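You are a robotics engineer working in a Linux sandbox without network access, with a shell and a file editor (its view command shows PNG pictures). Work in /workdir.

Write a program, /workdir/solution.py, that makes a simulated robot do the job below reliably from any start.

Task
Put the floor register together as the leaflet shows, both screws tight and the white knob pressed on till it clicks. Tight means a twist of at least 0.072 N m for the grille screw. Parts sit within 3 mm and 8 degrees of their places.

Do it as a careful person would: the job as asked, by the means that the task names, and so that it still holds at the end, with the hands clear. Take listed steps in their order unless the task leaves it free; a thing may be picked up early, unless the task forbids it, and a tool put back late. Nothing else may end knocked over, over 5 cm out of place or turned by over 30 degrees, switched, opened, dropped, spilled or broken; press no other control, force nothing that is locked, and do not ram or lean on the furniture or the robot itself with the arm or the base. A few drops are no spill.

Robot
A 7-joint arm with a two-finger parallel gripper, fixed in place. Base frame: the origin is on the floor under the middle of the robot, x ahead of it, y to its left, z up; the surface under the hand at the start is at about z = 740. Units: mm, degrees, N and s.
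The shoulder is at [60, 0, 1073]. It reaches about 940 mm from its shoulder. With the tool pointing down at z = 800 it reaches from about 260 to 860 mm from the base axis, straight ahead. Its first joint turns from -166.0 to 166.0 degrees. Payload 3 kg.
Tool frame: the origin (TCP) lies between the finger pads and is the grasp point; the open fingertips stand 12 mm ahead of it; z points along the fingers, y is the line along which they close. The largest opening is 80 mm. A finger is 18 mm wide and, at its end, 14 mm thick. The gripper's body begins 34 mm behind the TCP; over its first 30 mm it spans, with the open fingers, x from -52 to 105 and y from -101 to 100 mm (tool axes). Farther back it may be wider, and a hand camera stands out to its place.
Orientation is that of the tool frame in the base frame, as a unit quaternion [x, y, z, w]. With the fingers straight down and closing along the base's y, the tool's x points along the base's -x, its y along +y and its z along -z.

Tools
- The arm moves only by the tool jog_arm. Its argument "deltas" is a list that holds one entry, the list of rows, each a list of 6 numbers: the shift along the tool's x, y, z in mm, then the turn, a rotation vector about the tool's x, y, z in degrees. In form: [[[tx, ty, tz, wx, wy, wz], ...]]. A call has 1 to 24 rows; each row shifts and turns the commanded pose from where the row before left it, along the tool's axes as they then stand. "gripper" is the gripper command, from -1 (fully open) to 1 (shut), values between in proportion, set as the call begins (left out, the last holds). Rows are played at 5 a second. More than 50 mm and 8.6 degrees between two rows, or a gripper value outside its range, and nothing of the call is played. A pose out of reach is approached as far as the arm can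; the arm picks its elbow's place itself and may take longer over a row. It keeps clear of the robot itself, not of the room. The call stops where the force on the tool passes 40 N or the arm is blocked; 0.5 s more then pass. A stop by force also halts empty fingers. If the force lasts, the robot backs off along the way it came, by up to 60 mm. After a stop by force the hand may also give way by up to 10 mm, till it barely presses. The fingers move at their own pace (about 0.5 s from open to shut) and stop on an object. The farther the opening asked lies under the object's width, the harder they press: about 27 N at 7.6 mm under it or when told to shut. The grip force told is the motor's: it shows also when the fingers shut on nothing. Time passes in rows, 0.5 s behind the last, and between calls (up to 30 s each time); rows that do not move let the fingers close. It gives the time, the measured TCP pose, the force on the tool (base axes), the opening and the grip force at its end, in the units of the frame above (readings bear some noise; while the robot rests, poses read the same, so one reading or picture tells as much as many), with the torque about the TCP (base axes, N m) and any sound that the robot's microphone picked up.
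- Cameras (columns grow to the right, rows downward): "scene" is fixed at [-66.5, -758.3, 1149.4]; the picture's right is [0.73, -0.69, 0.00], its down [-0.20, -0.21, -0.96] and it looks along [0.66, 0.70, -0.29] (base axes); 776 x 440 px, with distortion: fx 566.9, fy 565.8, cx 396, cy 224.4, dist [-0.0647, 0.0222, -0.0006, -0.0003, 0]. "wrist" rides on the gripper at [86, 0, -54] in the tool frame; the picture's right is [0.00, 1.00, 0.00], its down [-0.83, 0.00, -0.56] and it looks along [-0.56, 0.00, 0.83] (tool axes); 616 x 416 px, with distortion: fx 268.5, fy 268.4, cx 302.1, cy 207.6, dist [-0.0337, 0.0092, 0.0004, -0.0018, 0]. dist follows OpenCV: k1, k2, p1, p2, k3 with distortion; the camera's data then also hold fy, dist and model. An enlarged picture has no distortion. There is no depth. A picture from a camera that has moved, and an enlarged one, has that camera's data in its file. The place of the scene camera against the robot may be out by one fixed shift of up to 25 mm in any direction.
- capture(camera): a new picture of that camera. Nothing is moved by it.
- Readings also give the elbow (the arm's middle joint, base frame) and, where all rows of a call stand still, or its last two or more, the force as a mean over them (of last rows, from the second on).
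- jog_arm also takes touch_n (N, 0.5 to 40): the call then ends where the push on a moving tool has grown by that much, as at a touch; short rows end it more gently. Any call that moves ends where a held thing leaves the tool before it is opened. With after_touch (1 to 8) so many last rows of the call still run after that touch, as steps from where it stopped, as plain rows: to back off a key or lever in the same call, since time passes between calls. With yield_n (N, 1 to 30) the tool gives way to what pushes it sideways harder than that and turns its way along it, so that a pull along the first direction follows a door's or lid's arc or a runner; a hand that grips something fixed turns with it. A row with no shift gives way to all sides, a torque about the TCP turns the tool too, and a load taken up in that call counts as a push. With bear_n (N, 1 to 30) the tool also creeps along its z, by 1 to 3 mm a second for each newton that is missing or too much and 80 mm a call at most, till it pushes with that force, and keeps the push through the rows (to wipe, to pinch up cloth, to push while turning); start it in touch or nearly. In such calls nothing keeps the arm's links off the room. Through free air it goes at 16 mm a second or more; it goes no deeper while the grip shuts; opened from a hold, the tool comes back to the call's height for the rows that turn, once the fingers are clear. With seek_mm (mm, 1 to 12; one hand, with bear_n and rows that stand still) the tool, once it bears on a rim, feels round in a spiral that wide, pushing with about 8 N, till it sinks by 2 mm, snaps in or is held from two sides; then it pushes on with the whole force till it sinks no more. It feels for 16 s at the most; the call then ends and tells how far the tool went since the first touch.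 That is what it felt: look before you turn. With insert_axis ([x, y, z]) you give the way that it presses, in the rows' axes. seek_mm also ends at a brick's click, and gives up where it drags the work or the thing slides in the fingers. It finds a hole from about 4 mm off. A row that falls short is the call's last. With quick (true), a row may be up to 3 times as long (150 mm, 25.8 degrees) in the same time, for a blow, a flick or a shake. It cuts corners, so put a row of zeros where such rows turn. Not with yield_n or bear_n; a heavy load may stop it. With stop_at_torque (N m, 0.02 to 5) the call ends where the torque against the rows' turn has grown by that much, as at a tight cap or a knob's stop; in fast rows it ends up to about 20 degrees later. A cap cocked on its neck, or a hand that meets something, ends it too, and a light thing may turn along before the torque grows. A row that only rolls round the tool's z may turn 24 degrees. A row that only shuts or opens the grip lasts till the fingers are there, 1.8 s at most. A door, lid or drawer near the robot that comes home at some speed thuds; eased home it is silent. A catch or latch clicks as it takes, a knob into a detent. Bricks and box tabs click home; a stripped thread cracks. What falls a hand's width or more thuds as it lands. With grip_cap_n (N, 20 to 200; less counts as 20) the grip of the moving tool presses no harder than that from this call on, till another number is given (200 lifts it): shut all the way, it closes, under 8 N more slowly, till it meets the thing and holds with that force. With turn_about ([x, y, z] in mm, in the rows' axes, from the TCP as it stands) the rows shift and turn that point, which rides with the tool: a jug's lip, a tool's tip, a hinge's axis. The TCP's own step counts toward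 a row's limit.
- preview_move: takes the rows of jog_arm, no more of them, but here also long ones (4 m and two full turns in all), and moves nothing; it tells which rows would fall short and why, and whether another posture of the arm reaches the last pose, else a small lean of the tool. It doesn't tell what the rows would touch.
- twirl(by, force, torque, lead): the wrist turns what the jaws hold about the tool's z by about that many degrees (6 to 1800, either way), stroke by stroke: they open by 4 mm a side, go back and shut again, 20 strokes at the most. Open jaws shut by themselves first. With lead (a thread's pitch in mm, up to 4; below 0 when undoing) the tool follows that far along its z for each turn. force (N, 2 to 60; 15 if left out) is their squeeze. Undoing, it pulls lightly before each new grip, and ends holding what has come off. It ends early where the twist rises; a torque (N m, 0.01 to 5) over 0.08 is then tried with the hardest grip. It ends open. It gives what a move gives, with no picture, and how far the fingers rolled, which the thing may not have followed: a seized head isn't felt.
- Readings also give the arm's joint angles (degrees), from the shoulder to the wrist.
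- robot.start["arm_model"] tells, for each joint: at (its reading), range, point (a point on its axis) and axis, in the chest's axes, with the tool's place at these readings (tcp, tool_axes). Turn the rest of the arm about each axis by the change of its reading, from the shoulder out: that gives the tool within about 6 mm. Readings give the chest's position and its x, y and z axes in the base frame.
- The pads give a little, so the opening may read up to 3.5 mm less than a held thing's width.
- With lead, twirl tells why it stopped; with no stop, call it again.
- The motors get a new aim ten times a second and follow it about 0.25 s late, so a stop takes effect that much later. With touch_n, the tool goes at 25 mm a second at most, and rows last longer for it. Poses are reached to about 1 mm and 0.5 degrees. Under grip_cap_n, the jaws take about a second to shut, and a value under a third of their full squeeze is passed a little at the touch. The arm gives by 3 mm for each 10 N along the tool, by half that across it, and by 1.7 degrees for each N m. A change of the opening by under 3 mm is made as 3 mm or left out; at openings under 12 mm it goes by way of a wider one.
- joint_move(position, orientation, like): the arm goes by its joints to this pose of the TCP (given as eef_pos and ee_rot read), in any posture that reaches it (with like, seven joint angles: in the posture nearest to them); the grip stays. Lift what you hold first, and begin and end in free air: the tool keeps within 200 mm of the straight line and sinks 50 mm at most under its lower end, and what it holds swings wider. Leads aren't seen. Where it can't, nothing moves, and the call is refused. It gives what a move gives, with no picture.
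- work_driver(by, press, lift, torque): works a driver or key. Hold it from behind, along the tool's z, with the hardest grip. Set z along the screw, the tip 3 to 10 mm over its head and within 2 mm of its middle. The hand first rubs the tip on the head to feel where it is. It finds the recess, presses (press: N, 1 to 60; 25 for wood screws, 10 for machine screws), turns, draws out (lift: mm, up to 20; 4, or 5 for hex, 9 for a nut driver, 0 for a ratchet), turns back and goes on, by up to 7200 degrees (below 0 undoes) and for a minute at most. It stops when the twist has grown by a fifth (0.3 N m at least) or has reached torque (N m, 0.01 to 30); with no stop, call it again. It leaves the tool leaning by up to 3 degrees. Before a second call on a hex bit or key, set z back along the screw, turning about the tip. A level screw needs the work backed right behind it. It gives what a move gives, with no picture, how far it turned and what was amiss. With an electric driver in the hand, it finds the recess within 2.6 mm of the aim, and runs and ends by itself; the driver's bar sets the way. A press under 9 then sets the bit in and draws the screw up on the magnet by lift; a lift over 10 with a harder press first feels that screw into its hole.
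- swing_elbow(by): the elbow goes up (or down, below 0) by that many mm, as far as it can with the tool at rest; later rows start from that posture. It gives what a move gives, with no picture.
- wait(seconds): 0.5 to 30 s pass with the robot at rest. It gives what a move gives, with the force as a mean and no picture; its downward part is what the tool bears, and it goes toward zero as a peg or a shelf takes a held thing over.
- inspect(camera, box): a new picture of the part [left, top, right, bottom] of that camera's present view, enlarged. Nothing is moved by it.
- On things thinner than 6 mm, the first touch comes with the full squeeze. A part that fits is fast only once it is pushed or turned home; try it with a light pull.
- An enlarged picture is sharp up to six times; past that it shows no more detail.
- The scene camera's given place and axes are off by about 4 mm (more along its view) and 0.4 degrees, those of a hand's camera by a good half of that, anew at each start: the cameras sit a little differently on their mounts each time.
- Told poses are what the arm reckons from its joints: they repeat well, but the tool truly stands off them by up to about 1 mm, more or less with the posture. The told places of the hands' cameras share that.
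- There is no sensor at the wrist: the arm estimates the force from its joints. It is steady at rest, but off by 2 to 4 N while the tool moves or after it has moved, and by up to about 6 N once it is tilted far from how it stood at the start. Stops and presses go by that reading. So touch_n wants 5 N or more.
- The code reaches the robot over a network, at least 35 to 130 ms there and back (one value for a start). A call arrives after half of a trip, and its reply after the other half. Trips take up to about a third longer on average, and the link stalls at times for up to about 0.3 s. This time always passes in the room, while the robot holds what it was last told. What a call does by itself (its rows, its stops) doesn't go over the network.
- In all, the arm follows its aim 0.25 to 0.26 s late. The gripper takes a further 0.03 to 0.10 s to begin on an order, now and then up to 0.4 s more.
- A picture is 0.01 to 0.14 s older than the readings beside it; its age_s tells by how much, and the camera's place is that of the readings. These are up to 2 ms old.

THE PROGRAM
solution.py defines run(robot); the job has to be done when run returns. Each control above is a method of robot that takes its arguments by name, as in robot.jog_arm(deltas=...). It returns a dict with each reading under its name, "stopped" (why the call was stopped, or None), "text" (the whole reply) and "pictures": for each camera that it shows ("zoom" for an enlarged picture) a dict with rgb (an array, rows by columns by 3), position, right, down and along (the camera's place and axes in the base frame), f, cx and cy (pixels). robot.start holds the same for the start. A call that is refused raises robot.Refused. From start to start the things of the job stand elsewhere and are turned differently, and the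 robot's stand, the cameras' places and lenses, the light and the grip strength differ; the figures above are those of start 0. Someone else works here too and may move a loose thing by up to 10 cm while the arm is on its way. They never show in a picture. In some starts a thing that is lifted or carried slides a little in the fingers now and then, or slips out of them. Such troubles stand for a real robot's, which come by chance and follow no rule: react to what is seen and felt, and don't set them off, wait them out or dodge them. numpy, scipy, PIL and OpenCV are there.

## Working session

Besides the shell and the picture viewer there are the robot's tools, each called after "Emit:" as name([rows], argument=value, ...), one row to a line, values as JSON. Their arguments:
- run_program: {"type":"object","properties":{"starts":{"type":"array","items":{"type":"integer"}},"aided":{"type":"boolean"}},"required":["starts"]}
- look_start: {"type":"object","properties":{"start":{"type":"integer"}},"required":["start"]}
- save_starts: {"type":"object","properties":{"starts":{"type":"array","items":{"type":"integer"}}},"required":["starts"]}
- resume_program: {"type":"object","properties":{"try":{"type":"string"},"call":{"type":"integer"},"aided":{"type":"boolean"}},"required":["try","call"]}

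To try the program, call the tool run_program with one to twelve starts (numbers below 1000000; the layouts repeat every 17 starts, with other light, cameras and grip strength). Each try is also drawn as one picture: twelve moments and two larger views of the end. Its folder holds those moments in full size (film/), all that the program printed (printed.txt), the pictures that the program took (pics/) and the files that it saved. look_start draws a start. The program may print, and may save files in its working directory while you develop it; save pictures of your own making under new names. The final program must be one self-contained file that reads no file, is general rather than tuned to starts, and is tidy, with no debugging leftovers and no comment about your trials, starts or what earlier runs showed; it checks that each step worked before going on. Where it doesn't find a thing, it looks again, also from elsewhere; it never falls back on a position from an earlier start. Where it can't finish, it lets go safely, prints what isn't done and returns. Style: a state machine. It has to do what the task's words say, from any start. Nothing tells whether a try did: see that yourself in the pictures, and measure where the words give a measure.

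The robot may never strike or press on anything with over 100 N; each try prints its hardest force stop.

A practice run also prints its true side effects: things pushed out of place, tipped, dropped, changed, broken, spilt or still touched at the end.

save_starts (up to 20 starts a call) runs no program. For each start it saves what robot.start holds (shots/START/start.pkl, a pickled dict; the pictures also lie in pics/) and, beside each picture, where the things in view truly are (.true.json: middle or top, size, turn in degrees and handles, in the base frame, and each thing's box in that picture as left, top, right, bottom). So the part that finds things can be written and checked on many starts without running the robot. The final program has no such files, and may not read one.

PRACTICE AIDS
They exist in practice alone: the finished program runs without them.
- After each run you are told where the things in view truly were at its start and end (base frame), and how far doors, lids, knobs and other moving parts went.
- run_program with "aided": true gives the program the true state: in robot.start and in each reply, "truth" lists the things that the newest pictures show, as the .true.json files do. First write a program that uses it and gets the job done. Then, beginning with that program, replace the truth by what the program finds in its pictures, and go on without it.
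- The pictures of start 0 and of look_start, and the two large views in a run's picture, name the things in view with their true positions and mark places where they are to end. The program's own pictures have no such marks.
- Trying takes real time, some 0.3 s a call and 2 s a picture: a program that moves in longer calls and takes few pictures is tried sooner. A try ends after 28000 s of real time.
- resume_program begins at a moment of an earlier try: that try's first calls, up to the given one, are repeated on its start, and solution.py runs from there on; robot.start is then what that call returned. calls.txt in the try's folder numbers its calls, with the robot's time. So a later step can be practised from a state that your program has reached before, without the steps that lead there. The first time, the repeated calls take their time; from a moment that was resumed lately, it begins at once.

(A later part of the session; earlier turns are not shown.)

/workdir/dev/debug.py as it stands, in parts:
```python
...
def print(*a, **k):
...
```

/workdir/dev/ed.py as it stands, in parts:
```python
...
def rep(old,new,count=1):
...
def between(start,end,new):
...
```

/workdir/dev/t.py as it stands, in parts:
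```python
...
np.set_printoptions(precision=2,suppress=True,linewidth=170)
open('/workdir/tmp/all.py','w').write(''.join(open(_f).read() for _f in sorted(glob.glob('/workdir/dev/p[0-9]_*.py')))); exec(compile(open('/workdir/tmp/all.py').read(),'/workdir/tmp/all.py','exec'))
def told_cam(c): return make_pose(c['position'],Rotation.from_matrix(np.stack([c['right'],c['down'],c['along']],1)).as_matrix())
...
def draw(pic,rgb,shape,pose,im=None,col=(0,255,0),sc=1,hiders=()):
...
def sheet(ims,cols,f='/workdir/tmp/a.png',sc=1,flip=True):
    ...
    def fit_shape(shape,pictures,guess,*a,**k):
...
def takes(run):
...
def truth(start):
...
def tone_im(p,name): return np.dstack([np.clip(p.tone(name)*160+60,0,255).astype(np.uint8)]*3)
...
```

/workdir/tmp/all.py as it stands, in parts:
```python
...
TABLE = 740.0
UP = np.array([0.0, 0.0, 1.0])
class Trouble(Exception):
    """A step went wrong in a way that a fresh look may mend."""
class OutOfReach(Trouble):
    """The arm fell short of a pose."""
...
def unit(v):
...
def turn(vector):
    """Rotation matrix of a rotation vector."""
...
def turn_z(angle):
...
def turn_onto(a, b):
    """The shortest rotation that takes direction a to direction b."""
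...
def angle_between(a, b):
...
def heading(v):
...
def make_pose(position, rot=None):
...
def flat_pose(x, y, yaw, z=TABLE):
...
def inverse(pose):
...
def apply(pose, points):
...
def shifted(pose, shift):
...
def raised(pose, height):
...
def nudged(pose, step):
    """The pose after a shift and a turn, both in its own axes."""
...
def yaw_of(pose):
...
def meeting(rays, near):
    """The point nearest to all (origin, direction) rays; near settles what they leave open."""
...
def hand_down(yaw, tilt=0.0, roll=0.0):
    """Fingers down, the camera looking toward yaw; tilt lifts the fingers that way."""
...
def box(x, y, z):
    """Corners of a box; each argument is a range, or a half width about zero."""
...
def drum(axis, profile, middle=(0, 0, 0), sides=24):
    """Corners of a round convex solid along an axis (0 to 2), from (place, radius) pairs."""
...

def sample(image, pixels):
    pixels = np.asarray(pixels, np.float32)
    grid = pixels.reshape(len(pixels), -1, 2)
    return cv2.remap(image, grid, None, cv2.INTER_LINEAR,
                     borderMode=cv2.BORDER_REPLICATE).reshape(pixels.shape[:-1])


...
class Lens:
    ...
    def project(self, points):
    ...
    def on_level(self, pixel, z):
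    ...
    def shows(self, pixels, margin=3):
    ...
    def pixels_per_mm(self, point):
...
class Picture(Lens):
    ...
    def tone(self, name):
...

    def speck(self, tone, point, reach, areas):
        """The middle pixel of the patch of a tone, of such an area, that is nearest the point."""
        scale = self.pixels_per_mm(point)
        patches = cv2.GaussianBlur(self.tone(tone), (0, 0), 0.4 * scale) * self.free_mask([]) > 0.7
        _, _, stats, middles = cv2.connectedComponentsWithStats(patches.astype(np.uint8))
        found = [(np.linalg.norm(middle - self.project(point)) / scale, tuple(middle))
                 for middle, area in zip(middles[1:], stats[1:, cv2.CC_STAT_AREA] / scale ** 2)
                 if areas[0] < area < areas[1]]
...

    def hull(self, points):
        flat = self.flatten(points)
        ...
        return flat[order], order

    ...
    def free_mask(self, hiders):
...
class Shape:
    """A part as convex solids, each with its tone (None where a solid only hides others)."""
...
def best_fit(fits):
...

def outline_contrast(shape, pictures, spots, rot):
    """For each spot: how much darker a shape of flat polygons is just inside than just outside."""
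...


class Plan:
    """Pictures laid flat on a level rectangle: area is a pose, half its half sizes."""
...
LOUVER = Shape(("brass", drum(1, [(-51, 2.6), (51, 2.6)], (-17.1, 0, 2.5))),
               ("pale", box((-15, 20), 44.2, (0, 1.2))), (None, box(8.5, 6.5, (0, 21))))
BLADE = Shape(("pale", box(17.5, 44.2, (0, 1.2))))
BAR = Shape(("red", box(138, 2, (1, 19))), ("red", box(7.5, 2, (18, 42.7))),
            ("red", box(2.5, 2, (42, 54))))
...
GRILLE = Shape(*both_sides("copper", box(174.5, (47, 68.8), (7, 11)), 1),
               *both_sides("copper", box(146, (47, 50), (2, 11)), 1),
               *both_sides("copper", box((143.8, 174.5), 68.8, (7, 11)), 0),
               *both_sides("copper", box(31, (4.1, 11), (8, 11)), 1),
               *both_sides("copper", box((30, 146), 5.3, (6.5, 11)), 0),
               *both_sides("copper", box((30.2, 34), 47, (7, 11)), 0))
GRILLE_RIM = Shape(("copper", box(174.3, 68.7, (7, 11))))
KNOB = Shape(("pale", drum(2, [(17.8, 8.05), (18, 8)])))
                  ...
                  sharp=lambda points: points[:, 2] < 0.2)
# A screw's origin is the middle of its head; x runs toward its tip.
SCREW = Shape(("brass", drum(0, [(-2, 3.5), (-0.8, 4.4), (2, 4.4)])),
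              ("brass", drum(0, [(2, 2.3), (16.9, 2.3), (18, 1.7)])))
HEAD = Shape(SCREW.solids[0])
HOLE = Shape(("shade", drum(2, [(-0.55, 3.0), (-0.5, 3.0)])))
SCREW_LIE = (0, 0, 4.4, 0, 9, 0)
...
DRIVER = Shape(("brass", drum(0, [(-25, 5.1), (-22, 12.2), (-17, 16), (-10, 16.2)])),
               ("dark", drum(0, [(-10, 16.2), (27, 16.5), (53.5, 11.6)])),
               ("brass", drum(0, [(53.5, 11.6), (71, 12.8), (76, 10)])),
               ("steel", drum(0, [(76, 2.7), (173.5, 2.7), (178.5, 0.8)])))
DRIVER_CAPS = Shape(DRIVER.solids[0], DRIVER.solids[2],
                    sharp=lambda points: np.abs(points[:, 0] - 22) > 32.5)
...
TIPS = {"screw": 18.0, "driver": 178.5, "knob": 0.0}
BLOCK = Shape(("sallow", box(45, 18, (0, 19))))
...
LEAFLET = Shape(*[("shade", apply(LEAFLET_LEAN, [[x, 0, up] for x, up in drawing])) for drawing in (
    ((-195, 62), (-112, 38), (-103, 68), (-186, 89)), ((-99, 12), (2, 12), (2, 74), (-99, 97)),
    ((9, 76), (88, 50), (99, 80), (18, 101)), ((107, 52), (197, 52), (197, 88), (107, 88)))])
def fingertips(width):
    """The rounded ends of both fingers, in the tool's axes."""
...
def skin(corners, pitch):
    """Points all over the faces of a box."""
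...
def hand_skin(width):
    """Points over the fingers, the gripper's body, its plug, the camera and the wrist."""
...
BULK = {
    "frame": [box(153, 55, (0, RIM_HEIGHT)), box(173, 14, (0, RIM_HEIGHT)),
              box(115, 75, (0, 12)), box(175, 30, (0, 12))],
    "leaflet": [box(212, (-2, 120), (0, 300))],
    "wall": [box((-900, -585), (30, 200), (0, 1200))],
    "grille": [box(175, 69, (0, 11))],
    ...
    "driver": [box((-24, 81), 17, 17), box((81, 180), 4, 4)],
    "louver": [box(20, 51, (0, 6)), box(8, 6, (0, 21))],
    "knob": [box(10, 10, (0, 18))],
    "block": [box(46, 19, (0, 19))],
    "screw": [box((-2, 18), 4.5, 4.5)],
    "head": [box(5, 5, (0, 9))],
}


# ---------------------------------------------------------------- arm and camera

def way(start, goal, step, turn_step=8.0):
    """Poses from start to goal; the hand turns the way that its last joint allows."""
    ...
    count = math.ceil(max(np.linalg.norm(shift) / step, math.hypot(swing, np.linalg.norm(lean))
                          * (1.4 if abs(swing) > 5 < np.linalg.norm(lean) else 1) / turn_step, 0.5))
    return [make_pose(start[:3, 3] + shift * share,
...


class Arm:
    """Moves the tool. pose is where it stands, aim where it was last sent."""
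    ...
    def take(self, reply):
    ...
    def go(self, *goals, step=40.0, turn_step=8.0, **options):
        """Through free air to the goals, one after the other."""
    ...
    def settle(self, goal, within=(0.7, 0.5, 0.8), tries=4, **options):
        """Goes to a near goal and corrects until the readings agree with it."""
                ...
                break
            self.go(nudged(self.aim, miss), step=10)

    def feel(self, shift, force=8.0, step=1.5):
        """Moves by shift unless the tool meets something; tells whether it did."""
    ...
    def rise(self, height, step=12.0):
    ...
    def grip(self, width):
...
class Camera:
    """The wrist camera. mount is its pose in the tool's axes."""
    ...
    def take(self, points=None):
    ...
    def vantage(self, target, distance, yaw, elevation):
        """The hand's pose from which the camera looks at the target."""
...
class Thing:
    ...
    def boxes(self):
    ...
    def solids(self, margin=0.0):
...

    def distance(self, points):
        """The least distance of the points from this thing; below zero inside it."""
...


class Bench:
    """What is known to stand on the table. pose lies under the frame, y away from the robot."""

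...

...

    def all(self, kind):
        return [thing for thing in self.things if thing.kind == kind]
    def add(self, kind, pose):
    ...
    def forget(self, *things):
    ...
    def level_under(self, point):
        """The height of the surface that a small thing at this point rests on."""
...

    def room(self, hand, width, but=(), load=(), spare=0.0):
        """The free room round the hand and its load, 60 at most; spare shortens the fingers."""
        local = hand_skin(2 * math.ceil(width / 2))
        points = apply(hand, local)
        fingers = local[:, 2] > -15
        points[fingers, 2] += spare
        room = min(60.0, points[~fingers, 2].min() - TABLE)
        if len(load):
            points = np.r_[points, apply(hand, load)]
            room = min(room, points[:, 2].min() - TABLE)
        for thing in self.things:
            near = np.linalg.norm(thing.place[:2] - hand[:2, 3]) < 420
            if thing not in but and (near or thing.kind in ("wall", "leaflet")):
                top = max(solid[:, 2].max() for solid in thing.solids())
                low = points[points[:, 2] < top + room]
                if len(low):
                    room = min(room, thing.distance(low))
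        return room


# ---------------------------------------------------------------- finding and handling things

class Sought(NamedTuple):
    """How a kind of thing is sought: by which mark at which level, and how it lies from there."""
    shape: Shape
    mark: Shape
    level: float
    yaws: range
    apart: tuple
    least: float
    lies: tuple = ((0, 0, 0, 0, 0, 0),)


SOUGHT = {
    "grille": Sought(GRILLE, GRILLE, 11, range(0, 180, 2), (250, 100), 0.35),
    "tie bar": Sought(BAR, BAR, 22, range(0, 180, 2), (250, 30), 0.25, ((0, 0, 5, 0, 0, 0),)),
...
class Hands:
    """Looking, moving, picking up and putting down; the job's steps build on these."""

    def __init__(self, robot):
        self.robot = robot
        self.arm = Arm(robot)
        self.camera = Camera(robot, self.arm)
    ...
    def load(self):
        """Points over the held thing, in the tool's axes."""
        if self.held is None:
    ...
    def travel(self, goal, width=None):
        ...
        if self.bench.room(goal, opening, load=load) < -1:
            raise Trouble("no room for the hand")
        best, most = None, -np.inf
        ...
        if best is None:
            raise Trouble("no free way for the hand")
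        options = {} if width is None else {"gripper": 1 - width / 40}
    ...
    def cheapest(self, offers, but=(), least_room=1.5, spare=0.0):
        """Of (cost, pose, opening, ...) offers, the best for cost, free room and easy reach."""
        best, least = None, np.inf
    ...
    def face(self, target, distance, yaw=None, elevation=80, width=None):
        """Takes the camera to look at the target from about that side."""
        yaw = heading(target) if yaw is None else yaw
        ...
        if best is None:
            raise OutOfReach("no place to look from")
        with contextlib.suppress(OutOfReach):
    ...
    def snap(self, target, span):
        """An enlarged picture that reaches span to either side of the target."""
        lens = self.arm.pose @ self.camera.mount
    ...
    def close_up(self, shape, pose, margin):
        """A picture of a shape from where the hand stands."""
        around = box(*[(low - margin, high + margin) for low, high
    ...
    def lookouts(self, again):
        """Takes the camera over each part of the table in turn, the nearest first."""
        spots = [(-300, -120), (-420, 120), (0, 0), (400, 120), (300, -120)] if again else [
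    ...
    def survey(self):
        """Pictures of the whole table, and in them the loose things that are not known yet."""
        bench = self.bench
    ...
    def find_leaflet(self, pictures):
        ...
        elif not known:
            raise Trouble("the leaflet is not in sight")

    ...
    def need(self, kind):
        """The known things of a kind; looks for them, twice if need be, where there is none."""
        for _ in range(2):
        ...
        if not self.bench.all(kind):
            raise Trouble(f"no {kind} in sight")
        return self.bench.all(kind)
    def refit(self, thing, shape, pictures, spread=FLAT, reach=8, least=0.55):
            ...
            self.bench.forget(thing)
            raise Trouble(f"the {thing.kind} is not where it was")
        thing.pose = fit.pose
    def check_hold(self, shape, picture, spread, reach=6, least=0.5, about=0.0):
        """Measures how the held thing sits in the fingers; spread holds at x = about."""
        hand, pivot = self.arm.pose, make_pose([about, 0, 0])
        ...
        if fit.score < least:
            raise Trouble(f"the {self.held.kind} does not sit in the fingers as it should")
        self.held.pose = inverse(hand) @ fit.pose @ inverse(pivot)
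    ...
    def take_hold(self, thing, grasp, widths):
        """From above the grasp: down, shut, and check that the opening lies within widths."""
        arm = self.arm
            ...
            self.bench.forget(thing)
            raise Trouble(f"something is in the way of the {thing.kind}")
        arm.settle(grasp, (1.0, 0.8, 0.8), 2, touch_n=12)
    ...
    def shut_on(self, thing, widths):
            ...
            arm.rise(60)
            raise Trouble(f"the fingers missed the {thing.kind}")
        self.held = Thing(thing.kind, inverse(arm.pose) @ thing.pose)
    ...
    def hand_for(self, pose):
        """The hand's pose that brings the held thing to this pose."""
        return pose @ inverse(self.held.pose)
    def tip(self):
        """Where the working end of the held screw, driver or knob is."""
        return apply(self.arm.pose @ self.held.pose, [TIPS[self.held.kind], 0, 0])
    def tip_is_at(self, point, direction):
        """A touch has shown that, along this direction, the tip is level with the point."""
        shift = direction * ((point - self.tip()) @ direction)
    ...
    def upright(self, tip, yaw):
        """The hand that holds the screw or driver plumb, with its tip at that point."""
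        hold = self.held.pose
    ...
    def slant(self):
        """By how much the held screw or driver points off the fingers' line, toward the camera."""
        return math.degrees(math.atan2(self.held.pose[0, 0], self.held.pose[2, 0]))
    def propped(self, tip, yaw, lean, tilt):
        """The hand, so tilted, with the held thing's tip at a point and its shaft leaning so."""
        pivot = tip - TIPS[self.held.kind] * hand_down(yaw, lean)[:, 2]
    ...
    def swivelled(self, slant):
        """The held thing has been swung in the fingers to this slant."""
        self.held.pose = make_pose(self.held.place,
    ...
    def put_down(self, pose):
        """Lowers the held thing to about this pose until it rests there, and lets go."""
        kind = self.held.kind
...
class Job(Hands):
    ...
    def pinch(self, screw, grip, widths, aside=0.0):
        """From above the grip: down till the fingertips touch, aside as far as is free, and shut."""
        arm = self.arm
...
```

```bash
cd /workdir && rm -rf dev_bak2 && cp -r dev dev_bak2 && cat > tmp/e1.py <<'E'
import sys; sys.path.insert(0,'/workdir/dev')
from ed import *
# ---- parts
rep('''BLADE = Shape(("pale", box(17.5, 44.2, (0, 1.2))))''','''BLADE = Shape(("pale", box(17.5, 44.2, (0, 1.2))))
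ROD = Shape(LOUVER.solids[0], LOUVER.solids[2])''')
rep('''# A screw's origin''','''KNOB_BODY = Shape(("pale", drum(2, [(0, 9.6), (14, 9.6), (18, 8)], sides=48)))
# A screw's origin''')
rep('''HOLE = Shape(''','''CROWN = Shape(SCREW.solids[0], sharp=lambda points: points[:, 0] < 0)
HOLE = Shape(''')
rep('''    "louver": [box(20, 51, (0, 6)), box(8, 6, (0, 21))],
''','''    "louver": [box((-20, -14), 51, (0, 5.2)), box((-15, 20), 44.5, (0, 1.5)), box(8, 6, (0, 21))],
''')
rep('''    "head": [box(5, 5, (0, 9))],
}
''','''    "head": [box(5, 5, (0, 9))],
}
BULK["fitted louver"] = BULK["louver"]
HOLLOWS = {"frame": box(150, 49, 500), "grille": box(30, 47, 500)}
''')
# ---- vision
rep('''def sample(image, pixels):''','''def box_gaps(corners, points):
    """How far points lie from a box; below zero inside it."""
    beyond = np.abs(points - corners.mean(0)) - np.ptp(corners, axis=0) / 2
    return np.linalg.norm(np.maximum(beyond, 0), axis=-1) + np.minimum(beyond.max(-1), 0)


def sample(image, pixels):''')
between('''    def speck(self''','''    def hull(self''','''    def specks(self, tone, point, areas, hiders=()):
        """The middle pixels of the patches of a tone with such an area, nearest the point first."""
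        scale = self.pixels_per_mm(point)
        patches = cv2.GaussianBlur(self.tone(tone), (0, 0), 0.4 * scale) * self.free_mask(hiders) > 0.7
        _, _, stats, middles = cv2.connectedComponentsWithStats(patches.astype(np.uint8))
        found = [middle for middle, area in zip(middles[1:], stats[1:, cv2.CC_STAT_AREA] / scale ** 2)
                 if areas[0] < area < areas[1]]
        return sorted(found, key=lambda middle: np.linalg.norm(middle - self.project(point)))

''')
rep('''def outline_contrast(''','''def carve(pictures, tone, points):
    """Those of the points that have the tone in every picture."""
    for picture in pictures:
        pixels = picture.project(points)
        shown = picture.shows(pixels)
        columns, rows = np.rint(pixels[shown]).astype(int).T
        toned = cv2.dilate(picture.tone(tone), np.ones((3, 3))) * picture.free_mask([]) > 0.6
        points = points[shown][toned[rows, columns]]
    return points


def line_through(points, radius, length, chance):
    """The ends of the stretch of line that most points lie near, and which points these are."""
    first, second = points[chance.integers(len(points), size=(2, 400))][:, :, None]
    away, along = points - (first + second) / 2, unit(second - first + 0.1)
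    near = (np.linalg.norm(np.cross(away, along), axis=-1) < radius) & (
        np.abs((away * along).sum(-1)) < 0.6 * length)
    near = near[near.sum(1).argmax()]
    middle = points[near].mean(0)
    along = np.linalg.svd(points[near] - middle, full_matrices=False)[2][0]
    return middle + np.outer(np.percentile((points[near] - middle) @ along, (1, 99)), along), near


def outline_contrast(''')
# ---- arm, bench
rep('''            self.go(nudged(self.aim, miss), step=10)''','''            self.go(nudged(self.aim, miss), step=10, **options)''')
between('''    def distance(self, points):''','''class Bench:''','''    def gaps(self, points):
        return np.min([box_gaps(corners, apply(inverse(pose), points))
                       for pose, corners in self.boxes()], 0)

    def distance(self, points, hollow=False):
        """The least distance of the points from this thing; below zero inside it."""
        gaps = self.gaps(points)
        if hollow and self.kind in HOLLOWS:
            gaps = np.maximum(gaps, -box_gaps(HOLLOWS[self.kind], apply(inverse(self.pose), points)))
        return float(gaps.min())


''')
between('''    def room(self, hand''',None,'''    def room(self, hand, width, but=(), load=(), spare=0.0):
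        """The free room round the hand and its load, 40 at most; spare lifts fingers and load."""
        local = hand_skin(2 * math.ceil(width / 2))
        points = apply(hand, local)
        fingers = local[:, 2] > -15
        points[fingers, 2] += spare
        room = min(40.0, points[~fingers, 2].min() - TABLE)
        if len(load):
            points = np.r_[points, apply(hand, load) + spare * UP]
            room = min(room, points[:, 2].min() - TABLE)
        for thing in self.things:
            if thing not in but:
                corners = np.concatenate(thing.solids())
                reach = max(room, 0)
                near = points[np.all((points > corners.min(0) - reach) & (points < corners.max(0) + reach), 1)]
                if len(near):
                    room = min(room, thing.distance(near, hollow=True))
        return room

    def way_round(self, start, goal, margin):
        """The corners of a short way that keeps from over the register as far as it can."""
        ends = apply(inverse(self.pose), [start, goal])[:, :2]
        half = np.array([175, 69]) + margin
        posts = [[x, -half[1]] for x in (-half[0], half[0], *ends[:, 0])] + [half, half * [-1, 1]]

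        def cost(corners):
            points = np.linspace(corners[:-1], corners[1:], 40)
            over = np.all(np.abs(points) < half - 1, -1).mean(0)
            return np.linalg.norm(np.diff(corners, axis=0), axis=1) @ (1 + 5 * over) + 20 * len(corners)

        corners = min((np.array([ends[0], *via, ends[1]]) for count in (0, 1, 2)
                       for via in itertools.permutations(posts, count)
                       if count < 2 or min(via[0][1], via[1][1]) < 0), key=cost)
        return np.array([self.at(x, y)[:2] for x, y in corners])
''')
E
python3 tmp/e1.py && cat > dev/p4_job.py <<'E'


# ---------------------------------------------------------------- finding and handling things

class Sought(NamedTuple):
    """How a kind of thing is sought: by which mark at which level, and how it lies from there."""
    shape: Shape
    mark: Shape
    level: float
    yaws: range
    apart: tuple
    least: float
    lies: tuple = ((0, 0, 0, 0, 0, 0),)


class Long(NamedTuple):
    """A long thing in any attitude shows its tone within radius of its spine's x axis."""
    shape: Shape
    tone: str
    spine: np.ndarray
    length: float
    radius: float
    spins: tuple


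class Small(NamedTuple):
    """A small thing in any attitude shows as a speck of its tone, with such an area."""
    shape: Shape
    tone: str
    areas: tuple
    span: float


class Grip(NamedTuple):
    """Where a thing can be pinched: the point, the line along which, and its width there."""
    point: tuple
    across: tuple
    width: float
    cost: float = 0.0


SOUGHT = {
    "grille": Sought(GRILLE, GRILLE, 11, range(0, 180, 2), (250, 100), 0.35),
    "tie bar": Sought(BAR, BAR, 22, range(0, 180, 2), (250, 30), 0.25, ((0, 0, 5, 0, 0, 0),)),
    "driver": Sought(DRIVER_CAPS, DRIVER, 16, range(0, 360, 3), (40, 40), 0.12, (DRIVER_LIE,)),
    "louver": Sought(LOUVER, BLADE, 1, range(0, 180, 4), (30, 80), 0.2,
                     ((-2.5, 0, 0, 0, 0, 0), (2.5, 0, 0, 0, 0, 180))),
    "knob": Sought(KNOB, KNOB, 17, range(1), (30, 30), 0.3),
    "block": Sought(BLOCK, BLOCK, 15, range(0, 180, 6), (70, 40), 0.23),
}
LONG = {
    "louver": Long(LOUVER, "brass", make_pose([-17.1, 0, 2.5], turn_z(90)), 102, 7, tuple(range(0, 360, 30))),
    "tie bar": Long(BAR, "red", make_pose([0, 0, 12]), 276, 16, tuple(range(0, 360, 30))),
    "grille": Long(GRILLE_RIM, "copper", make_pose([0, 0, 9]), 350, 80, (0, 10, -10, 20, -20, 32, -32)),
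    "driver": Long(DRIVER_CAPS, "brass", make_pose([25.5, 0, 0]), 101, 22, (0,)),
}
SMALL = {"screw": Small(SCREW, "brass", (40, 260), 34), "knob": Small(KNOB_BODY, "pale", (180, 560), 42)}
GRIPS = {
    "louver": [Grip((0, 0, 14), (0, 1, 0), 12), Grip((0, 0, 14), (1, 0, 0), 16, 1)]
    + [Grip((0, y, 1.5), (1, 0, 0), 39.5, 3) for y in (-26, 26)]
    + [Grip((x, y, 1), (0, 0, 1), 3, 3) for x in (-14, 14) for y in (-26, 26)],
    "tie bar": [Grip((0, 0, 38), (0, 1, 0), 4), Grip((0, 0, 38), (1, 0, 0), 15)],
    "grille": [Grip((0, 0, 8), (0, 1, 0), 22)],
    "driver": [Grip((x, 0, 0), (0, 1, 0), 32, abs(x - 22) / 8) for x in (4, 22)],
    "knob": [Grip((0, 0, 8), (0, 1, 0), 19.2), Grip((0, 0, 9), (0, 0, 1), 18, 2)],
}
ROUND_ABOUT = {"driver": (1, 0, 0), "knob": (0, 0, 1)}
# How far a load keeps from the open register until it has to go over it.
BERTH = {"louver": 55, "screw": 30, "knob": 30}
FLAT = (8, 8, 0, 0, 0, 8)
TIP_REACH = 12.5
CLEARANCE = 22.0


class Hands:
    """Looking, moving, picking up and putting down; the job's steps build on these.

    held is the thing in the fingers, with its pose in the tool's axes. stray is a thing that was
    let go or lost and has not been seen since, with the pose that it is thought to have.
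    """

    def __init__(self, robot):
        self.robot = robot
        self.arm = Arm(robot)
        self.camera = Camera(robot, self.arm)
        self.bench = None
        self.calibrated = False
        self.surveys = itertools.count()
        self.chance = np.random.default_rng(0)
        self.held, self.stray = None, None
        self.home, self.widths = None, None

    # -- moving

    def load(self):
        """Points over the held thing, in the tool's axes."""
        if self.held is None:
            return ()
        return apply(self.held.pose, np.concatenate([skin(b, 10) for b in BULK[self.held.kind]]))

    def clear_level(self, pose, opening, load):
        """The lowest level, from this pose up, with room to spare; else that with most room."""
        rooms = {}
        for lift in (0, 8, 16, 28, 40, 55, 70, 90, 115, 150, 200, 270, 350):
            rooms[lift] = self.bench.room(raised(pose, lift), opening, load=load)
            if rooms[lift] >= CLEARANCE:
                break
        lift = max(rooms, key=lambda lift: rooms[lift] - lift / 100)
        if rooms[lift] < 3:
            raise Trouble("no free way for the hand")
        return pose[2, 3] + lift

    def travel(self, goal, width=None):
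        """To the goal, over whatever stands in the way; a load goes no higher than need be."""
        arm, load = self.arm, self.load()
        start, opening, step = arm.aim, max(arm.width, width or 0), 28 if self.held else 40
        if self.bench.room(goal, opening, load=load) < -1:
            raise Trouble("no room for the hand")
        corners = np.array([start[:2, 3], goal[:2, 3]])
        if self.held and self.held.kind in BERTH:
            corners = self.bench.way_round(start[:3, 3], goal[:3, 3], BERTH[self.held.kind])
        run = np.r_[0, np.cumsum(np.linalg.norm(np.diff(corners, axis=0), axis=1) + 0.1)]
        poses = [start.copy()] + way(start, goal, math.inf, 7.5, fewest=run[-1] / (step - 2))
        for pose, at in zip(poses, np.linspace(0, run[-1], len(poses))):
            pose[:2, 3] = [np.interp(at, run, corners[:, axis]) for axis in (0, 1)]
            if self.held:
                pose[2, 3] = min(start[2, 3], goal[2, 3])
        levels = [self.clear_level(pose, opening, load) for pose in poses]
        for index, pose in enumerate(poses):
            pose[2, 3] = max(levels[max(0, index - 1):index + 2])
        options = {} if width is None else {"gripper": 1 - width / 40}
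        arm.go(*poses, goal, step=step, **options)

    def cheapest(self, offers, but=(), least_room=1.5, spare=0.0, load=()):
        """Of (cost, pose, opening, ...) offers, the best for cost, free room and easy reach."""
        best, least = None, np.inf
        for offer in sorted(offers, key=lambda offer: offer[0]):
            strain = self.arm.strain(offer[1])
            cost = offer[0] + 6 * strain ** 2
            if strain < 1.15 and cost < least:
                room = self.bench.room(offer[1], offer[2], but, load, spare)
                cost += 0.06 * max(0, 12 - room) ** 2
                if room >= least_room and cost < least:
                    best, least = (cost,) + offer[1:], cost
        return best

    def free_spots(self):
        spots = [self.bench.at(x, y) for x in range(-440, 441, 55) for y in range(-170, 101, 45)]
        return [spot for spot in spots
                if min(thing.distance(spot[None]) for thing in self.bench.things) > 50]

    # -- looking

    def face(self, target, distance, yaw=None, elevation=80, width=None):
        """Takes the camera to look at the target from about that side."""
        yaw = heading(target) if yaw is None else yaw
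        offers = [(abs(aside) / 20 + lower / 8 + (farther - 1) * 8,
                   self.camera.vantage(target, distance * farther, yaw + aside, elevation - lower),
                   max(self.arm.width, width or 0))
                  for aside in (0, 20, -20, 45, -45, 90, -90, 180)
                  for lower in (0, 10, 20, 32) for farther in (1, 1.3, 1.7)]
        best = self.cheapest([offer for offer in offers if self.arm.strain(offer[1]) < 0.7],
                             least_room=20)
        if best is None:
            raise OutOfReach("no place to look from")
        with contextlib.suppress(OutOfReach):
            self.travel(best[1], width)

    def snap(self, target, span):
        """An enlarged picture that reaches span to either side of the target."""
        lens = self.arm.pose @ self.camera.mount
        return self.camera.take(target + box(span, 0.6 * span, 0) @ lens[:3, :3].T)

    def view(self, target, distance, yaw=None, elevation=80, span=None, width=None):
        self.face(target, distance, yaw, elevation, width)
        return self.camera.take() if span is None else self.snap(target, span)

    def close_up(self, shape, pose, margin):
        """A picture of a shape from where the hand stands."""
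        around = box(*[(low - margin, high + margin) for low, high
                       in zip(shape.corners.min(0), shape.corners.max(0))])
        return self.camera.take(apply(pose, around))

    def lookouts(self, again):
        """Takes the camera over each part of the table in turn, the nearest first."""
        spots = [(-300, -120), (-420, 120), (0, 0), (400, 120), (300, -120)] if again else [
            (-370, -30), (0, 20), (370, -30)]
        while spots:
            spot = min(spots, key=lambda s: np.linalg.norm(self.bench.at(*s) - self.arm.pose[:3, 3]))
            spots.remove(spot)
            try:
                self.face(self.bench.at(*spot), 400 if again else 440,
                          yaw_of(self.bench.pose) + (110 if again else 90), 85, 4 if again else 80)
            except OutOfReach:
                continue
            yield spot

    def survey(self):
        """Pictures of the whole table, and in them the loose things that are not known yet."""
        bench = self.bench
        pictures = [self.camera.take() for _ in self.lookouts(again=next(self.surveys) % 2)]
        self.find_leaflet(pictures)
        for kind, count in self.wanted().items():
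            if len(bench.all(kind)) < count:
                self.find(kind, count, pictures)

    def wanted(self):
        raise NotImplementedError

    def find_leaflet(self, pictures):
        bench = self.bench
        known = bench.all("leaflet")
        spots = apply(bench.pose, list(itertools.product(range(-320, 321, 8), range(70, 300, 8), [0])))
        guesses = []
        for yaw in yaw_of(bench.pose) + np.arange(-30, 31, 3):
            contrast = outline_contrast(LEAFLET, pictures, spots, turn_z(yaw))
            guesses.append((contrast.max(), make_pose(spots[contrast.argmax()], turn_z(yaw))))
        guesses.sort(key=lambda guess: -guess[0])
        best = best_fit(fit_shape(LEAFLET, pictures, pose, FLAT, 8, slack=1.5) for _, pose in guesses[:3])
        if best.score > 0.35:
            bench.forget(*known)
            bench.add("leaflet", best.pose)
        elif not known:
            raise Trouble("the leaflet is not in sight")

    def find(self, kind, count, pictures):
        sought, bench = SOUGHT[kind], self.bench
        hiders = bench.hiders([t for t in bench.things if t.kind in ("stand", "screw")], 1)
        plan = Plan(pictures, nudged(bench.pose, [-10, 10, sought.level, 0, 0, 0]), (565, 285), 2,
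                    hiders)
        matches = plan.search(sought.mark, sought.yaws, 7, sought.apart, count + 3, sought.least)
        fits = [(fit_shape(sought.shape, pictures, nudged(pose, lie), FLAT, 8, hiders, 1.2), match)
                for pose, match in matches for lie in sought.lies]
        for fit, _ in sorted(fits, key=lambda pair: -pair[0].score * pair[1]):
            body = apply(fit.pose, sought.shape.middle + box(4, 4, 0) - sought.shape.middle[2] * UP)
            fresh = all(thing.distance(body) > 8 for thing in bench.all(kind))
            if fresh and fit.score > 0.42 and len(bench.all(kind)) < count:
                bench.add(kind, fit.pose)

    def need(self, kind):
        """The known things of a kind; looks for them, twice if need be, where there is none."""
        for _ in range(2):
            if not self.bench.all(kind):
                self.survey()
        if not self.bench.all(kind):
            self.stray = Thing(kind, self.bench.pose)
            raise Trouble(f"no {kind} in sight")
        return self.bench.all(kind)

    def lose(self, thing, why):
        """The trouble that a known thing has to be sought anew."""
        self.bench.forget(thing)
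        self.stray = thing
        return Trouble(why)

    def refit(self, thing, shape, pictures, spread=FLAT, reach=8, least=0.55):
        """Corrects a thing's pose from nearer pictures."""
        hiders = self.bench.hiders([thing] + self.bench.all("stand") + self.bench.all("louver"))
        fit = fit_shape(shape, pictures, thing.pose, spread, reach, hiders)
        if fit.score < least:
            raise self.lose(thing, f"the {thing.kind} is not where it was")
        thing.pose = fit.pose

    def check_hold(self, shape, picture, spread, reach=6, least=0.5, about=0.0):
        """Measures how the held thing sits in the fingers; spread holds at x = about."""
        hand, pivot = self.arm.pose, make_pose([about, 0, 0])
        shape = Shape(*[(tone, corners - [about, 0, 0]) for tone, corners in shape.solids],
                      sharp=shape.sharp)
        guess = hand @ self.held.pose @ pivot
        fit = best_fit(fit_shape(shape, [picture], raised(guess, -sag), spread, near)
                       for sag, near in ((0, 1.5), (2.5, 1.5), (5, 1.5), (0, reach)))
        if fit.score < least:
            raise Trouble(f"the {self.held.kind} does not sit in the fingers as it should")
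        self.held.pose = inverse(hand) @ fit.pose @ inverse(pivot)

    # -- finding a thing in any attitude

    def lookalikes(self, margin):
        """The parts of known things whose colour could be taken for another thing's."""
        return [(pose, corners + margin * np.sign(corners - corners.mean(0)))
                for thing in self.bench.things if thing.kind not in ("frame", "grille", "wall")
                for pose, corners in thing.boxes()[:1]]

    def search(self, kind, place):
        """The pose of a thing that was last known near the place, or None."""
        spots = [self.bench.at(x, y) for x in (-420, -210, 0, 210, 420) for y in (-150, 50)]
        spots.sort(key=lambda spot: np.linalg.norm(spot - place))
        for spot in [np.r_[place[:2], TABLE]] + spots:
            with contextlib.suppress(OutOfReach):
                pose = self.search_small(kind, spot) if kind in SMALL else self.search_long(kind, spot)
                if pose is not None:
                    return pose
        return None

    def search_small(self, kind, spot):
        small, bench = SMALL[kind], self.bench
        picture = self.view(spot, 280, None, 86, 170, 80)
        hiders = [apply(*part) for part in self.lookalikes(1)] if kind == "screw" else []
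        for pixel in picture.specks(small.tone, spot, small.areas, hiders)[:3]:
            level = bench.level_under(picture.on_level(pixel, TABLE + 70))
            place = picture.on_level(pixel, level + 6)
            pose = self.locate_small(kind, place) if bench.bears(place) else None
            if pose is not None:
                return pose
        return None

    def locate_small(self, kind, place):
        """Looks at a speck from two sides; gives its pose if it is such a thing."""
        small, pictures, rays = SMALL[kind], [], []
        for side, elevation in ((-35, 82), (45, 55)):
            picture = self.view(place, 165, heading(place) + side, elevation, small.span, 40)
            specks = picture.specks(small.tone, place, small.areas)
            if not specks:
                return None
            pictures.append(picture)
            rays.append((picture.eye, picture.ray(specks[0])))
            place = picture.on_level(specks[0], place[2])
        middle = meeting(rays, place)
        for picture, (eye, ray) in zip(pictures, rays):
            picture.pose = shifted(picture.pose, middle - eye - ((middle - eye) @ ray) * ray)
        centre = small.shape.corners.mean(0)
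        inside = centre + 0.9 * (small.shape.corners - centre)
        guesses = [make_pose(middle, turn_z(yaw) @ turn([0, pitch, 0])) @ make_pose(-centre)
                   for pitch in range(-81, 90, 18) for yaw in range(0, 360, 15)]
        guesses.sort(key=lambda pose: -sum(
            sample(p.tone(small.tone), p.project(apply(pose, inside))).mean() for p in pictures))
        best = best_fit(fit_shape(small.shape, pictures, guess, (3, 3, 3, 0, 25, 25), 3, slack=0.5)
                        for guess in guesses[:4])
        return best.pose if best.score > 0.5 else None

    def three_views(self, place, span):
        return [self.view(place, 120 + 0.8 * span, heading(place) + side, elevation, span, 80)
                for side, elevation in ((50, 62), (0, 88), (-50, 62))]

    def spines(self, kind, pictures, place, half):
        """The ends of the stretches of line round a place where a long thing may lie."""
        long = LONG[kind]
        pitch = 2.5 if long.radius < 10 else 4.0
        axes = [np.arange(at - half, at + half, pitch) for at in place[:2]]
        heights = np.arange(1, 230 if kind == "driver" else 100, pitch)
        points = carve(pictures, long.tone, np.stack(np.meshgrid(*axes, TABLE + heights), -1).reshape(-1, 3))
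        points = points[self.bench.bears(points)]
        for pose, corners in self.lookalikes(5):
            points = points[box_gaps(corners, apply(inverse(pose), points)) > 0]
        points = points[::len(points) // 3000 + 1]
        for _ in range(3):
            if len(points) > 20:
                ends, near = line_through(points, long.radius, long.length, self.chance)
                points = points[~near]
                if np.linalg.norm(ends[1] - ends[0]) > 0.25 * long.length:
                    yield ends

    def search_long(self, kind, spot):
        long = LONG[kind]
        span = max(190, 0.75 * long.length)
        for ends in self.spines(kind, self.three_views(spot + 20 * UP, span), spot, span):
            middle, close = ends.mean(0), 0.6 * long.length + 50
            pictures = self.three_views(middle, close)
            for nearer in itertools.islice(self.spines(kind, pictures, middle, close), 1):
                fit = self.fit_long(long, pictures, nearer)
                if fit.score > 0.45:
                    return fit.pose
        return None

    @staticmethod
    def fit_long(long, pictures, ends):
        """The best fit of a long thing whose spine runs through the ends."""
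        fits = []
        for first, last in (ends, ends[::-1]):
            along, unseen = unit(last - first), long.length - np.linalg.norm(last - first)
            rot = turn_z(heading(along)) @ turn([0, angle_between(along, UP) - 90, 0])
            for slide, spin in itertools.product((-0.5, 0, 0.5) if unseen > 8 else (0,), long.spins):
                spine = make_pose(ends.mean(0) + slide * unseen * along, rot @ turn([spin, 0, 0]))
                fit = fit_shape(long.shape, pictures, spine @ inverse(long.spine),
                                (5, 5, 5, 10, 10, 10), 7, slack=0.8)
                if apply(fit.pose, long.shape.corners)[:, 2].min() > TABLE - 4:
                    fits.append(fit._replace(score=fit.score + 0.05 * (fit.pose[2, 2] - 1)))
        return best_fit(fits)

    # -- picking up and putting down

    def take_hold(self, thing, grasp, widths):
        """From above the grasp: down, shut, and check that the opening lies within widths."""
        arm = self.arm
        above = arm.aim[2, 3] - grasp[2, 3]
        arm.go(raised(grasp, above), step=15)
        if arm.feel(-(above - 3) * UP, 10, step=5):
            raise self.lose(thing, f"something is in the way of the {thing.kind}")
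        arm.settle(grasp, (1.0, 0.8, 0.8), 2, touch_n=12)
        self.shut_on(thing, widths)

    def pinch(self, thing, grip, widths, aside=0.0):
        """From above the grip: down till the fingertips touch, aside as far as is free, and shut."""
        arm = self.arm
        arm.go(raised(grip, arm.aim[2, 3] - grip[2, 3]), step=15)
        touched = arm.feel((grip[2, 3] + 14 - arm.aim[2, 3]) * UP, 10, step=5)
        if not touched:
            arm.settle(raised(grip, 14), (0.6, 0.6, 0.8), 3, touch_n=12)
            arm.feel(-16.5 * UP, 6)
        if arm.pose[2, 3] > grip[2, 3] + 2.5:
            raise self.lose(thing, f"something is in the way of the {thing.kind}")
        if aside:
            arm.rise(1.5)
            arm.feel(aside * unit(grip[:3, 0] * [1, 1, 0]), 5, step=1)
            arm.feel(-2.5 * UP, 5, step=1)
        self.shut_on(thing, widths)

    def shut_on(self, thing, widths):
        arm = self.arm
        opening = arm.width
        if not widths[0] < arm.grip(0) < widths[1]:
            arm.grip(opening)
            raise self.lose(thing, f"the fingers missed the {thing.kind}")
        self.bench.forget(thing)
        self.held, self.stray = Thing(thing.kind, inverse(arm.pose) @ thing.pose), None
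        self.home, self.widths = thing.pose, widths

    def centre_hold(self, point=(0, 0, 0), across=(0, 1, 0)):
        """The jaws have centred this point of the held thing, and squared its sides there."""
        hold = self.held.pose
        line = hold[:3, :3] @ across
        rot = turn_onto(line, [0, np.sign(line[1]), 0]) @ hold[:3, :3]
        self.held.pose = make_pose(apply(hold, point) * [1, 0, 1] - rot @ point, rot)

    def hand_for(self, pose):
        """The hand's pose that brings the held thing to this pose."""
        return pose @ inverse(self.held.pose)

    def tip(self):
        """Where the working end of the held screw, driver or knob is."""
        return apply(self.arm.pose @ self.held.pose, [TIPS[self.held.kind], 0, 0])

    def tip_is_at(self, point, direction):
        """A touch has shown that, along this direction, the tip is level with the point."""
        shift = direction * ((point - self.tip()) @ direction)
        self.held.pose = shifted(self.held.pose, shift @ self.arm.pose[:3, :3])

    def upright(self, tip, yaw):
        """The hand that holds the screw or driver plumb, with its tip at that point."""
        hold = self.held.pose
        rot = turn_onto(hand_down(yaw) @ hold[:3, 0], -UP) @ hand_down(yaw)
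        return make_pose(tip - rot @ apply(hold, [TIPS[self.held.kind], 0, 0]), rot)

    def slant(self):
        """By how much the held screw or driver points off the fingers' line, toward the camera."""
        return math.degrees(math.atan2(self.held.pose[0, 0], self.held.pose[2, 0]))

    def propped(self, tip, yaw, lean, tilt):
        """The hand, so tilted, with the held thing's tip at a point and its shaft leaning so."""
        pivot = tip - TIPS[self.held.kind] * hand_down(yaw, lean)[:, 2]
        return make_pose(pivot - hand_down(yaw, tilt) @ self.held.place, hand_down(yaw, tilt))

    def swivelled(self, slant):
        """The held thing has been swung in the fingers to this slant."""
        self.held.pose = make_pose(self.held.place,
                                   turn([0, slant - self.slant(), 0]) @ self.held.pose[:3, :3])

    def put_down(self, pose):
        """Lowers the held thing to about this pose until it rests there, and lets go."""
        self.travel(raised(self.hand_for(pose), 25))
        if not self.arm.feel(-17 * UP, 8, step=3):
            self.arm.feel(-16 * UP, 6)
        self.let_go(self.arm.width + 12, 50)

    def let_go(self, width, height):
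        self.arm.grip(width)
        self.held, self.stray = None, Thing(self.held.kind, self.arm.pose @ self.held.pose)
        self.arm.rise(min(height, 15), step=5)
        self.arm.rise(height - min(height, 15), step=25)

    # -- righting a thing that lies awkwardly

    @staticmethod
    def righting(kind, up):
        """(cost, hand's rotation) for setting down a thing whose top points so in the tool."""
        turns = LAYING_TURNS if kind == "tie bar" else LAYING_TURNS[LAYING_TURNS[:, 2, 0] > -0.3]
        leans = np.degrees(np.arccos(np.clip(turns[:, 2] @ up, -1, 1)))
        costs = leans / (2 if kind == "tie bar" else 6) + 3 * np.abs(turns[:, 2, 1])
        return costs.min(), turns[costs.argmin()]

    def grip_offers(self, thing, pose, grip):
        """(cost, hand, opening, pose, grip) for each way to put the fingers round this grip."""
        point = apply(pose, grip.point)
        for across in np.outer((1, -1), pose[:3, :3] @ grip.across):
            slope = 90 - angle_between(across, UP)
            rolls = {float(np.clip(slope, -most, most)) for most in (4, 12, 22) if abs(slope) < most + 28}
            for roll, tilt in itertools.product(rolls, (-48, -40, -28, -14, 0, 14)):
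                rot = turn_z(heading(across) - 90) @ turn([roll, 0, 0]) @ hand_down(0, tilt)
                up = turn_onto(across @ rot, [0, 1, 0]) @ (pose[:3, 2] @ rot)
                cost = (grip.cost + self.righting(thing.kind, up)[0] + abs(tilt) / 15
                        + abs(roll) / 10 + abs(slope - roll) / 4)
                for depth, gap in itertools.product((2, 7, 10.5), (16, 9)):
                    hand = make_pose(point - rot @ [tilt * depth / 90, 0, depth], rot)
                    opening = grip.width + gap
                    sunk = TABLE - apply(hand, np.concatenate(fingertips(opening)))[:, 2].min()
                    if sunk < 1.5:
                        yield (cost + depth / 5 + 12 / gap + self.chance.uniform(0, 1.5),
                               raised(hand, max(sunk, 0)), opening, pose, grip)

    def plan_rescue(self, thing):
        """Any grip on the thing after which it can be set down about right."""
        axis = np.array(ROUND_ABOUT.get(thing.kind, (0, 0, 0)))
        poses = [thing.pose @ make_pose([0, 0, 0], turn(axis * spin))
                 for spin in (range(0, 360, 15) if axis.any() else [0])]
        offers = [offer for pose in poses for grip in GRIPS[thing.kind]
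                  for offer in self.grip_offers(thing, pose, grip)]
        if not axis.any():
            offers = [offer for offer in offers if self.arm.strain(offer[1]) < 1.15 and thing.distance(
                apply(offer[1], hand_skin(2 * math.ceil(offer[2] / 2))), hollow=True) > 1]
        return self.cheapest(offers, [thing], 0.5, spare=3)

    def plan_bed(self, wishes, holds):
        """A pose for the held thing on the table: one of the wishes, or where a hold is easy."""
        hold, load = self.held.pose, self.load()
        _, lean = self.righting(self.held.kind, hold[:3, 2])
        lowest = (np.r_[load, np.concatenate(fingertips(self.arm.width))] @ lean.T)[:, 2].min()
        beds = [(-20, wish) for wish in wishes] + [
            (0, flat_pose(*spot[:2], yaw_of(self.bench.pose) + yaw))
            for spot in self.free_spots() for yaw in range(0, 360, 45)]
        offers = []
        for cost, bed in beds:
            rot = turn_z(yaw_of(bed) - heading(lean @ hold[:3, 1]) + 90) @ lean
            hand = make_pose([*(bed[:3, 3] - rot @ hold[:3, 3])[:2], TABLE - lowest], rot)
            cost += (np.linalg.norm(hand[:3, 3] - self.arm.pose[:3, 3]) / 80 + self.chance.uniform(0, 1)
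                     + 6 * min(self.arm.strain(bed @ easy) for easy in holds))
            offers.append((cost, hand, self.arm.width + 12))
        plan = self.cheapest(offers, least_room=8, spare=12, load=load)
        if plan is None:
            raise Trouble(f"no free place for the {self.held.kind}")
        return plan[1] @ hold
E
python3 - <<'E'
import sys; sys.path.insert(0,'/workdir/dev')
from ed import *
rep('''def way(start, goal, step, turn_step=8.0):''','''def way(start, goal, step, turn_step=8.0, fewest=0.5):''')
rep('''/ turn_step, 0.5))''','''/ turn_step, fewest))''')
rep('''DRIVER_CAPS = Shape(''','''DRIVER_LIE = (0, 0, 16.2, 0, 1.8, 0)
DRIVER_CAPS = Shape(''')
rep('''    def all(self, kind):''','''    def bears(self, points):
        """Which points lie over the table."""
        return box_gaps(box((-575, 555), (-272, 395), 999), apply(inverse(self.pose), points)) < 0

    def all(self, kind):''')
rep('''ROUND_ABOUT = {''','''LAYING_TURNS = np.array([hand_down(0, tilt, roll) for tilt in range(-46, 43, 2) for roll in range(-14, 15, 2)])
ROUND_ABOUT = {''')
E
python3 - <<'E'
exec(open('/workdir/dev/t.py').read())
print(hand_down(0,15)[2], hand_down(0,-40)[2])
E
```

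```text
[-0.26  0.   -0.97] [ 0.64  0.   -0.77]
```

```bash
cd /workdir && cat > tmp/k3.py <<'E'
exec(open('/workdir/dev/t.py').read())
BODY=Shape(("pale", drum(0, [(0, 9.6), (14, 9.6), (18, 8)], sides=48)))
ims=[]
for s in (138,142):
    d=f'/workdir/runs/045_start{s}'
    T=[p for p in takes(d) if isinstance(p.step,tuple)]
    for k,t in pickle.load(open(d+'/truth.pkl','rb'))[:5 if s==138 else 2]:
        t=t[0]; place=np.array(t['centre'],float); pics=T[3*k+1:3*k+3]; rays=[]
        for p in pics:
            sp=p.specks('pale',place,(100,900)); 
            if not sp: print('no speck'); sp=[p.project(place)]
            rays.append((p.eye,p.ray(sp[0])))
        middle=meeting(rays,place)
        for picture,(eye,ray) in zip(pics,rays): picture.pose=shifted(picture.pose, middle - eye - ((middle - eye) @ ray) * ray)
        centre=BODY.corners.mean(0)*0+[8.8,0,0]; inside=centre+0.97*(BODY.corners-centre)
        G=[make_pose(middle, turn_z(yaw) @ turn([0, pitch, 0])) @ make_pose(-centre) for pitch in range(-81, 90, 18) for yaw in range(0, 360, 15)]
        G.sort(key=lambda pose: -sum(sample(p.tone('pale'), p.project(apply(pose, inside))).mean() for p in pics))
        t0=time.time(); F=[fit_shape(BODY,pics,g,(3,3,3,0,25,25),3,slack=.4) for g in G[:30]]
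        i=int(np.argmax([f.score for f in F])); f=F[i]
        others=[g.score for g in F if angle_between(g.pose[:3,0],f.pose[:3,0])>30]
        print(s,k,t['tilt'],'mid',middle-place,'best',i,round(f.score,2),f.pose[:3,0],'other',round(max(others,default=0),2),round(time.time()-t0,1))
        for p in pics:
            ims.append(cv2.resize(draw(p,p.rgb,BODY,f.pose),(462,312))); ims.append(cv2.resize(tone_im(p,'pale'),(462,312)))
sheet(ims,4,sc=.8)
E
python3 tmp/k3.py
```

```text
no speck
no speck
138 0 90 mid [0. 0. 0.] best 20 0.38 [ 0.46  0.73 -0.51] other 0.35 0.6
no speck
138 1 180 mid [0.08 2.43 5.37] best 23 0.46 [-0.33 -0.33  0.88] other 0.42 0.6
no speck
no speck
138 2 90 mid [-0.  0.  0.] best 27 0.39 [ 0.99 -0.1   0.04] other 0.32 0.6
no speck
no speck
138 3 90 mid [0. 0. 0.] best 13 0.59 [ 0.29 -0.29 -0.91] other 0.52 0.6
no speck
no speck
138 4 90 mid [ 0. -0.  0.] best 13 0.53 [0.97 0.22 0.03] other 0.46 0.6
142 0 90 mid [3.7  1.12 5.26] best 22 0.35 [-0.3   0.23  0.93] other 0.28 0.6
142 1 0 mid [2.13 1.42 6.91] best 24 0.48 [-0.01  0.02  1.  ] other 0.27 0.6
```

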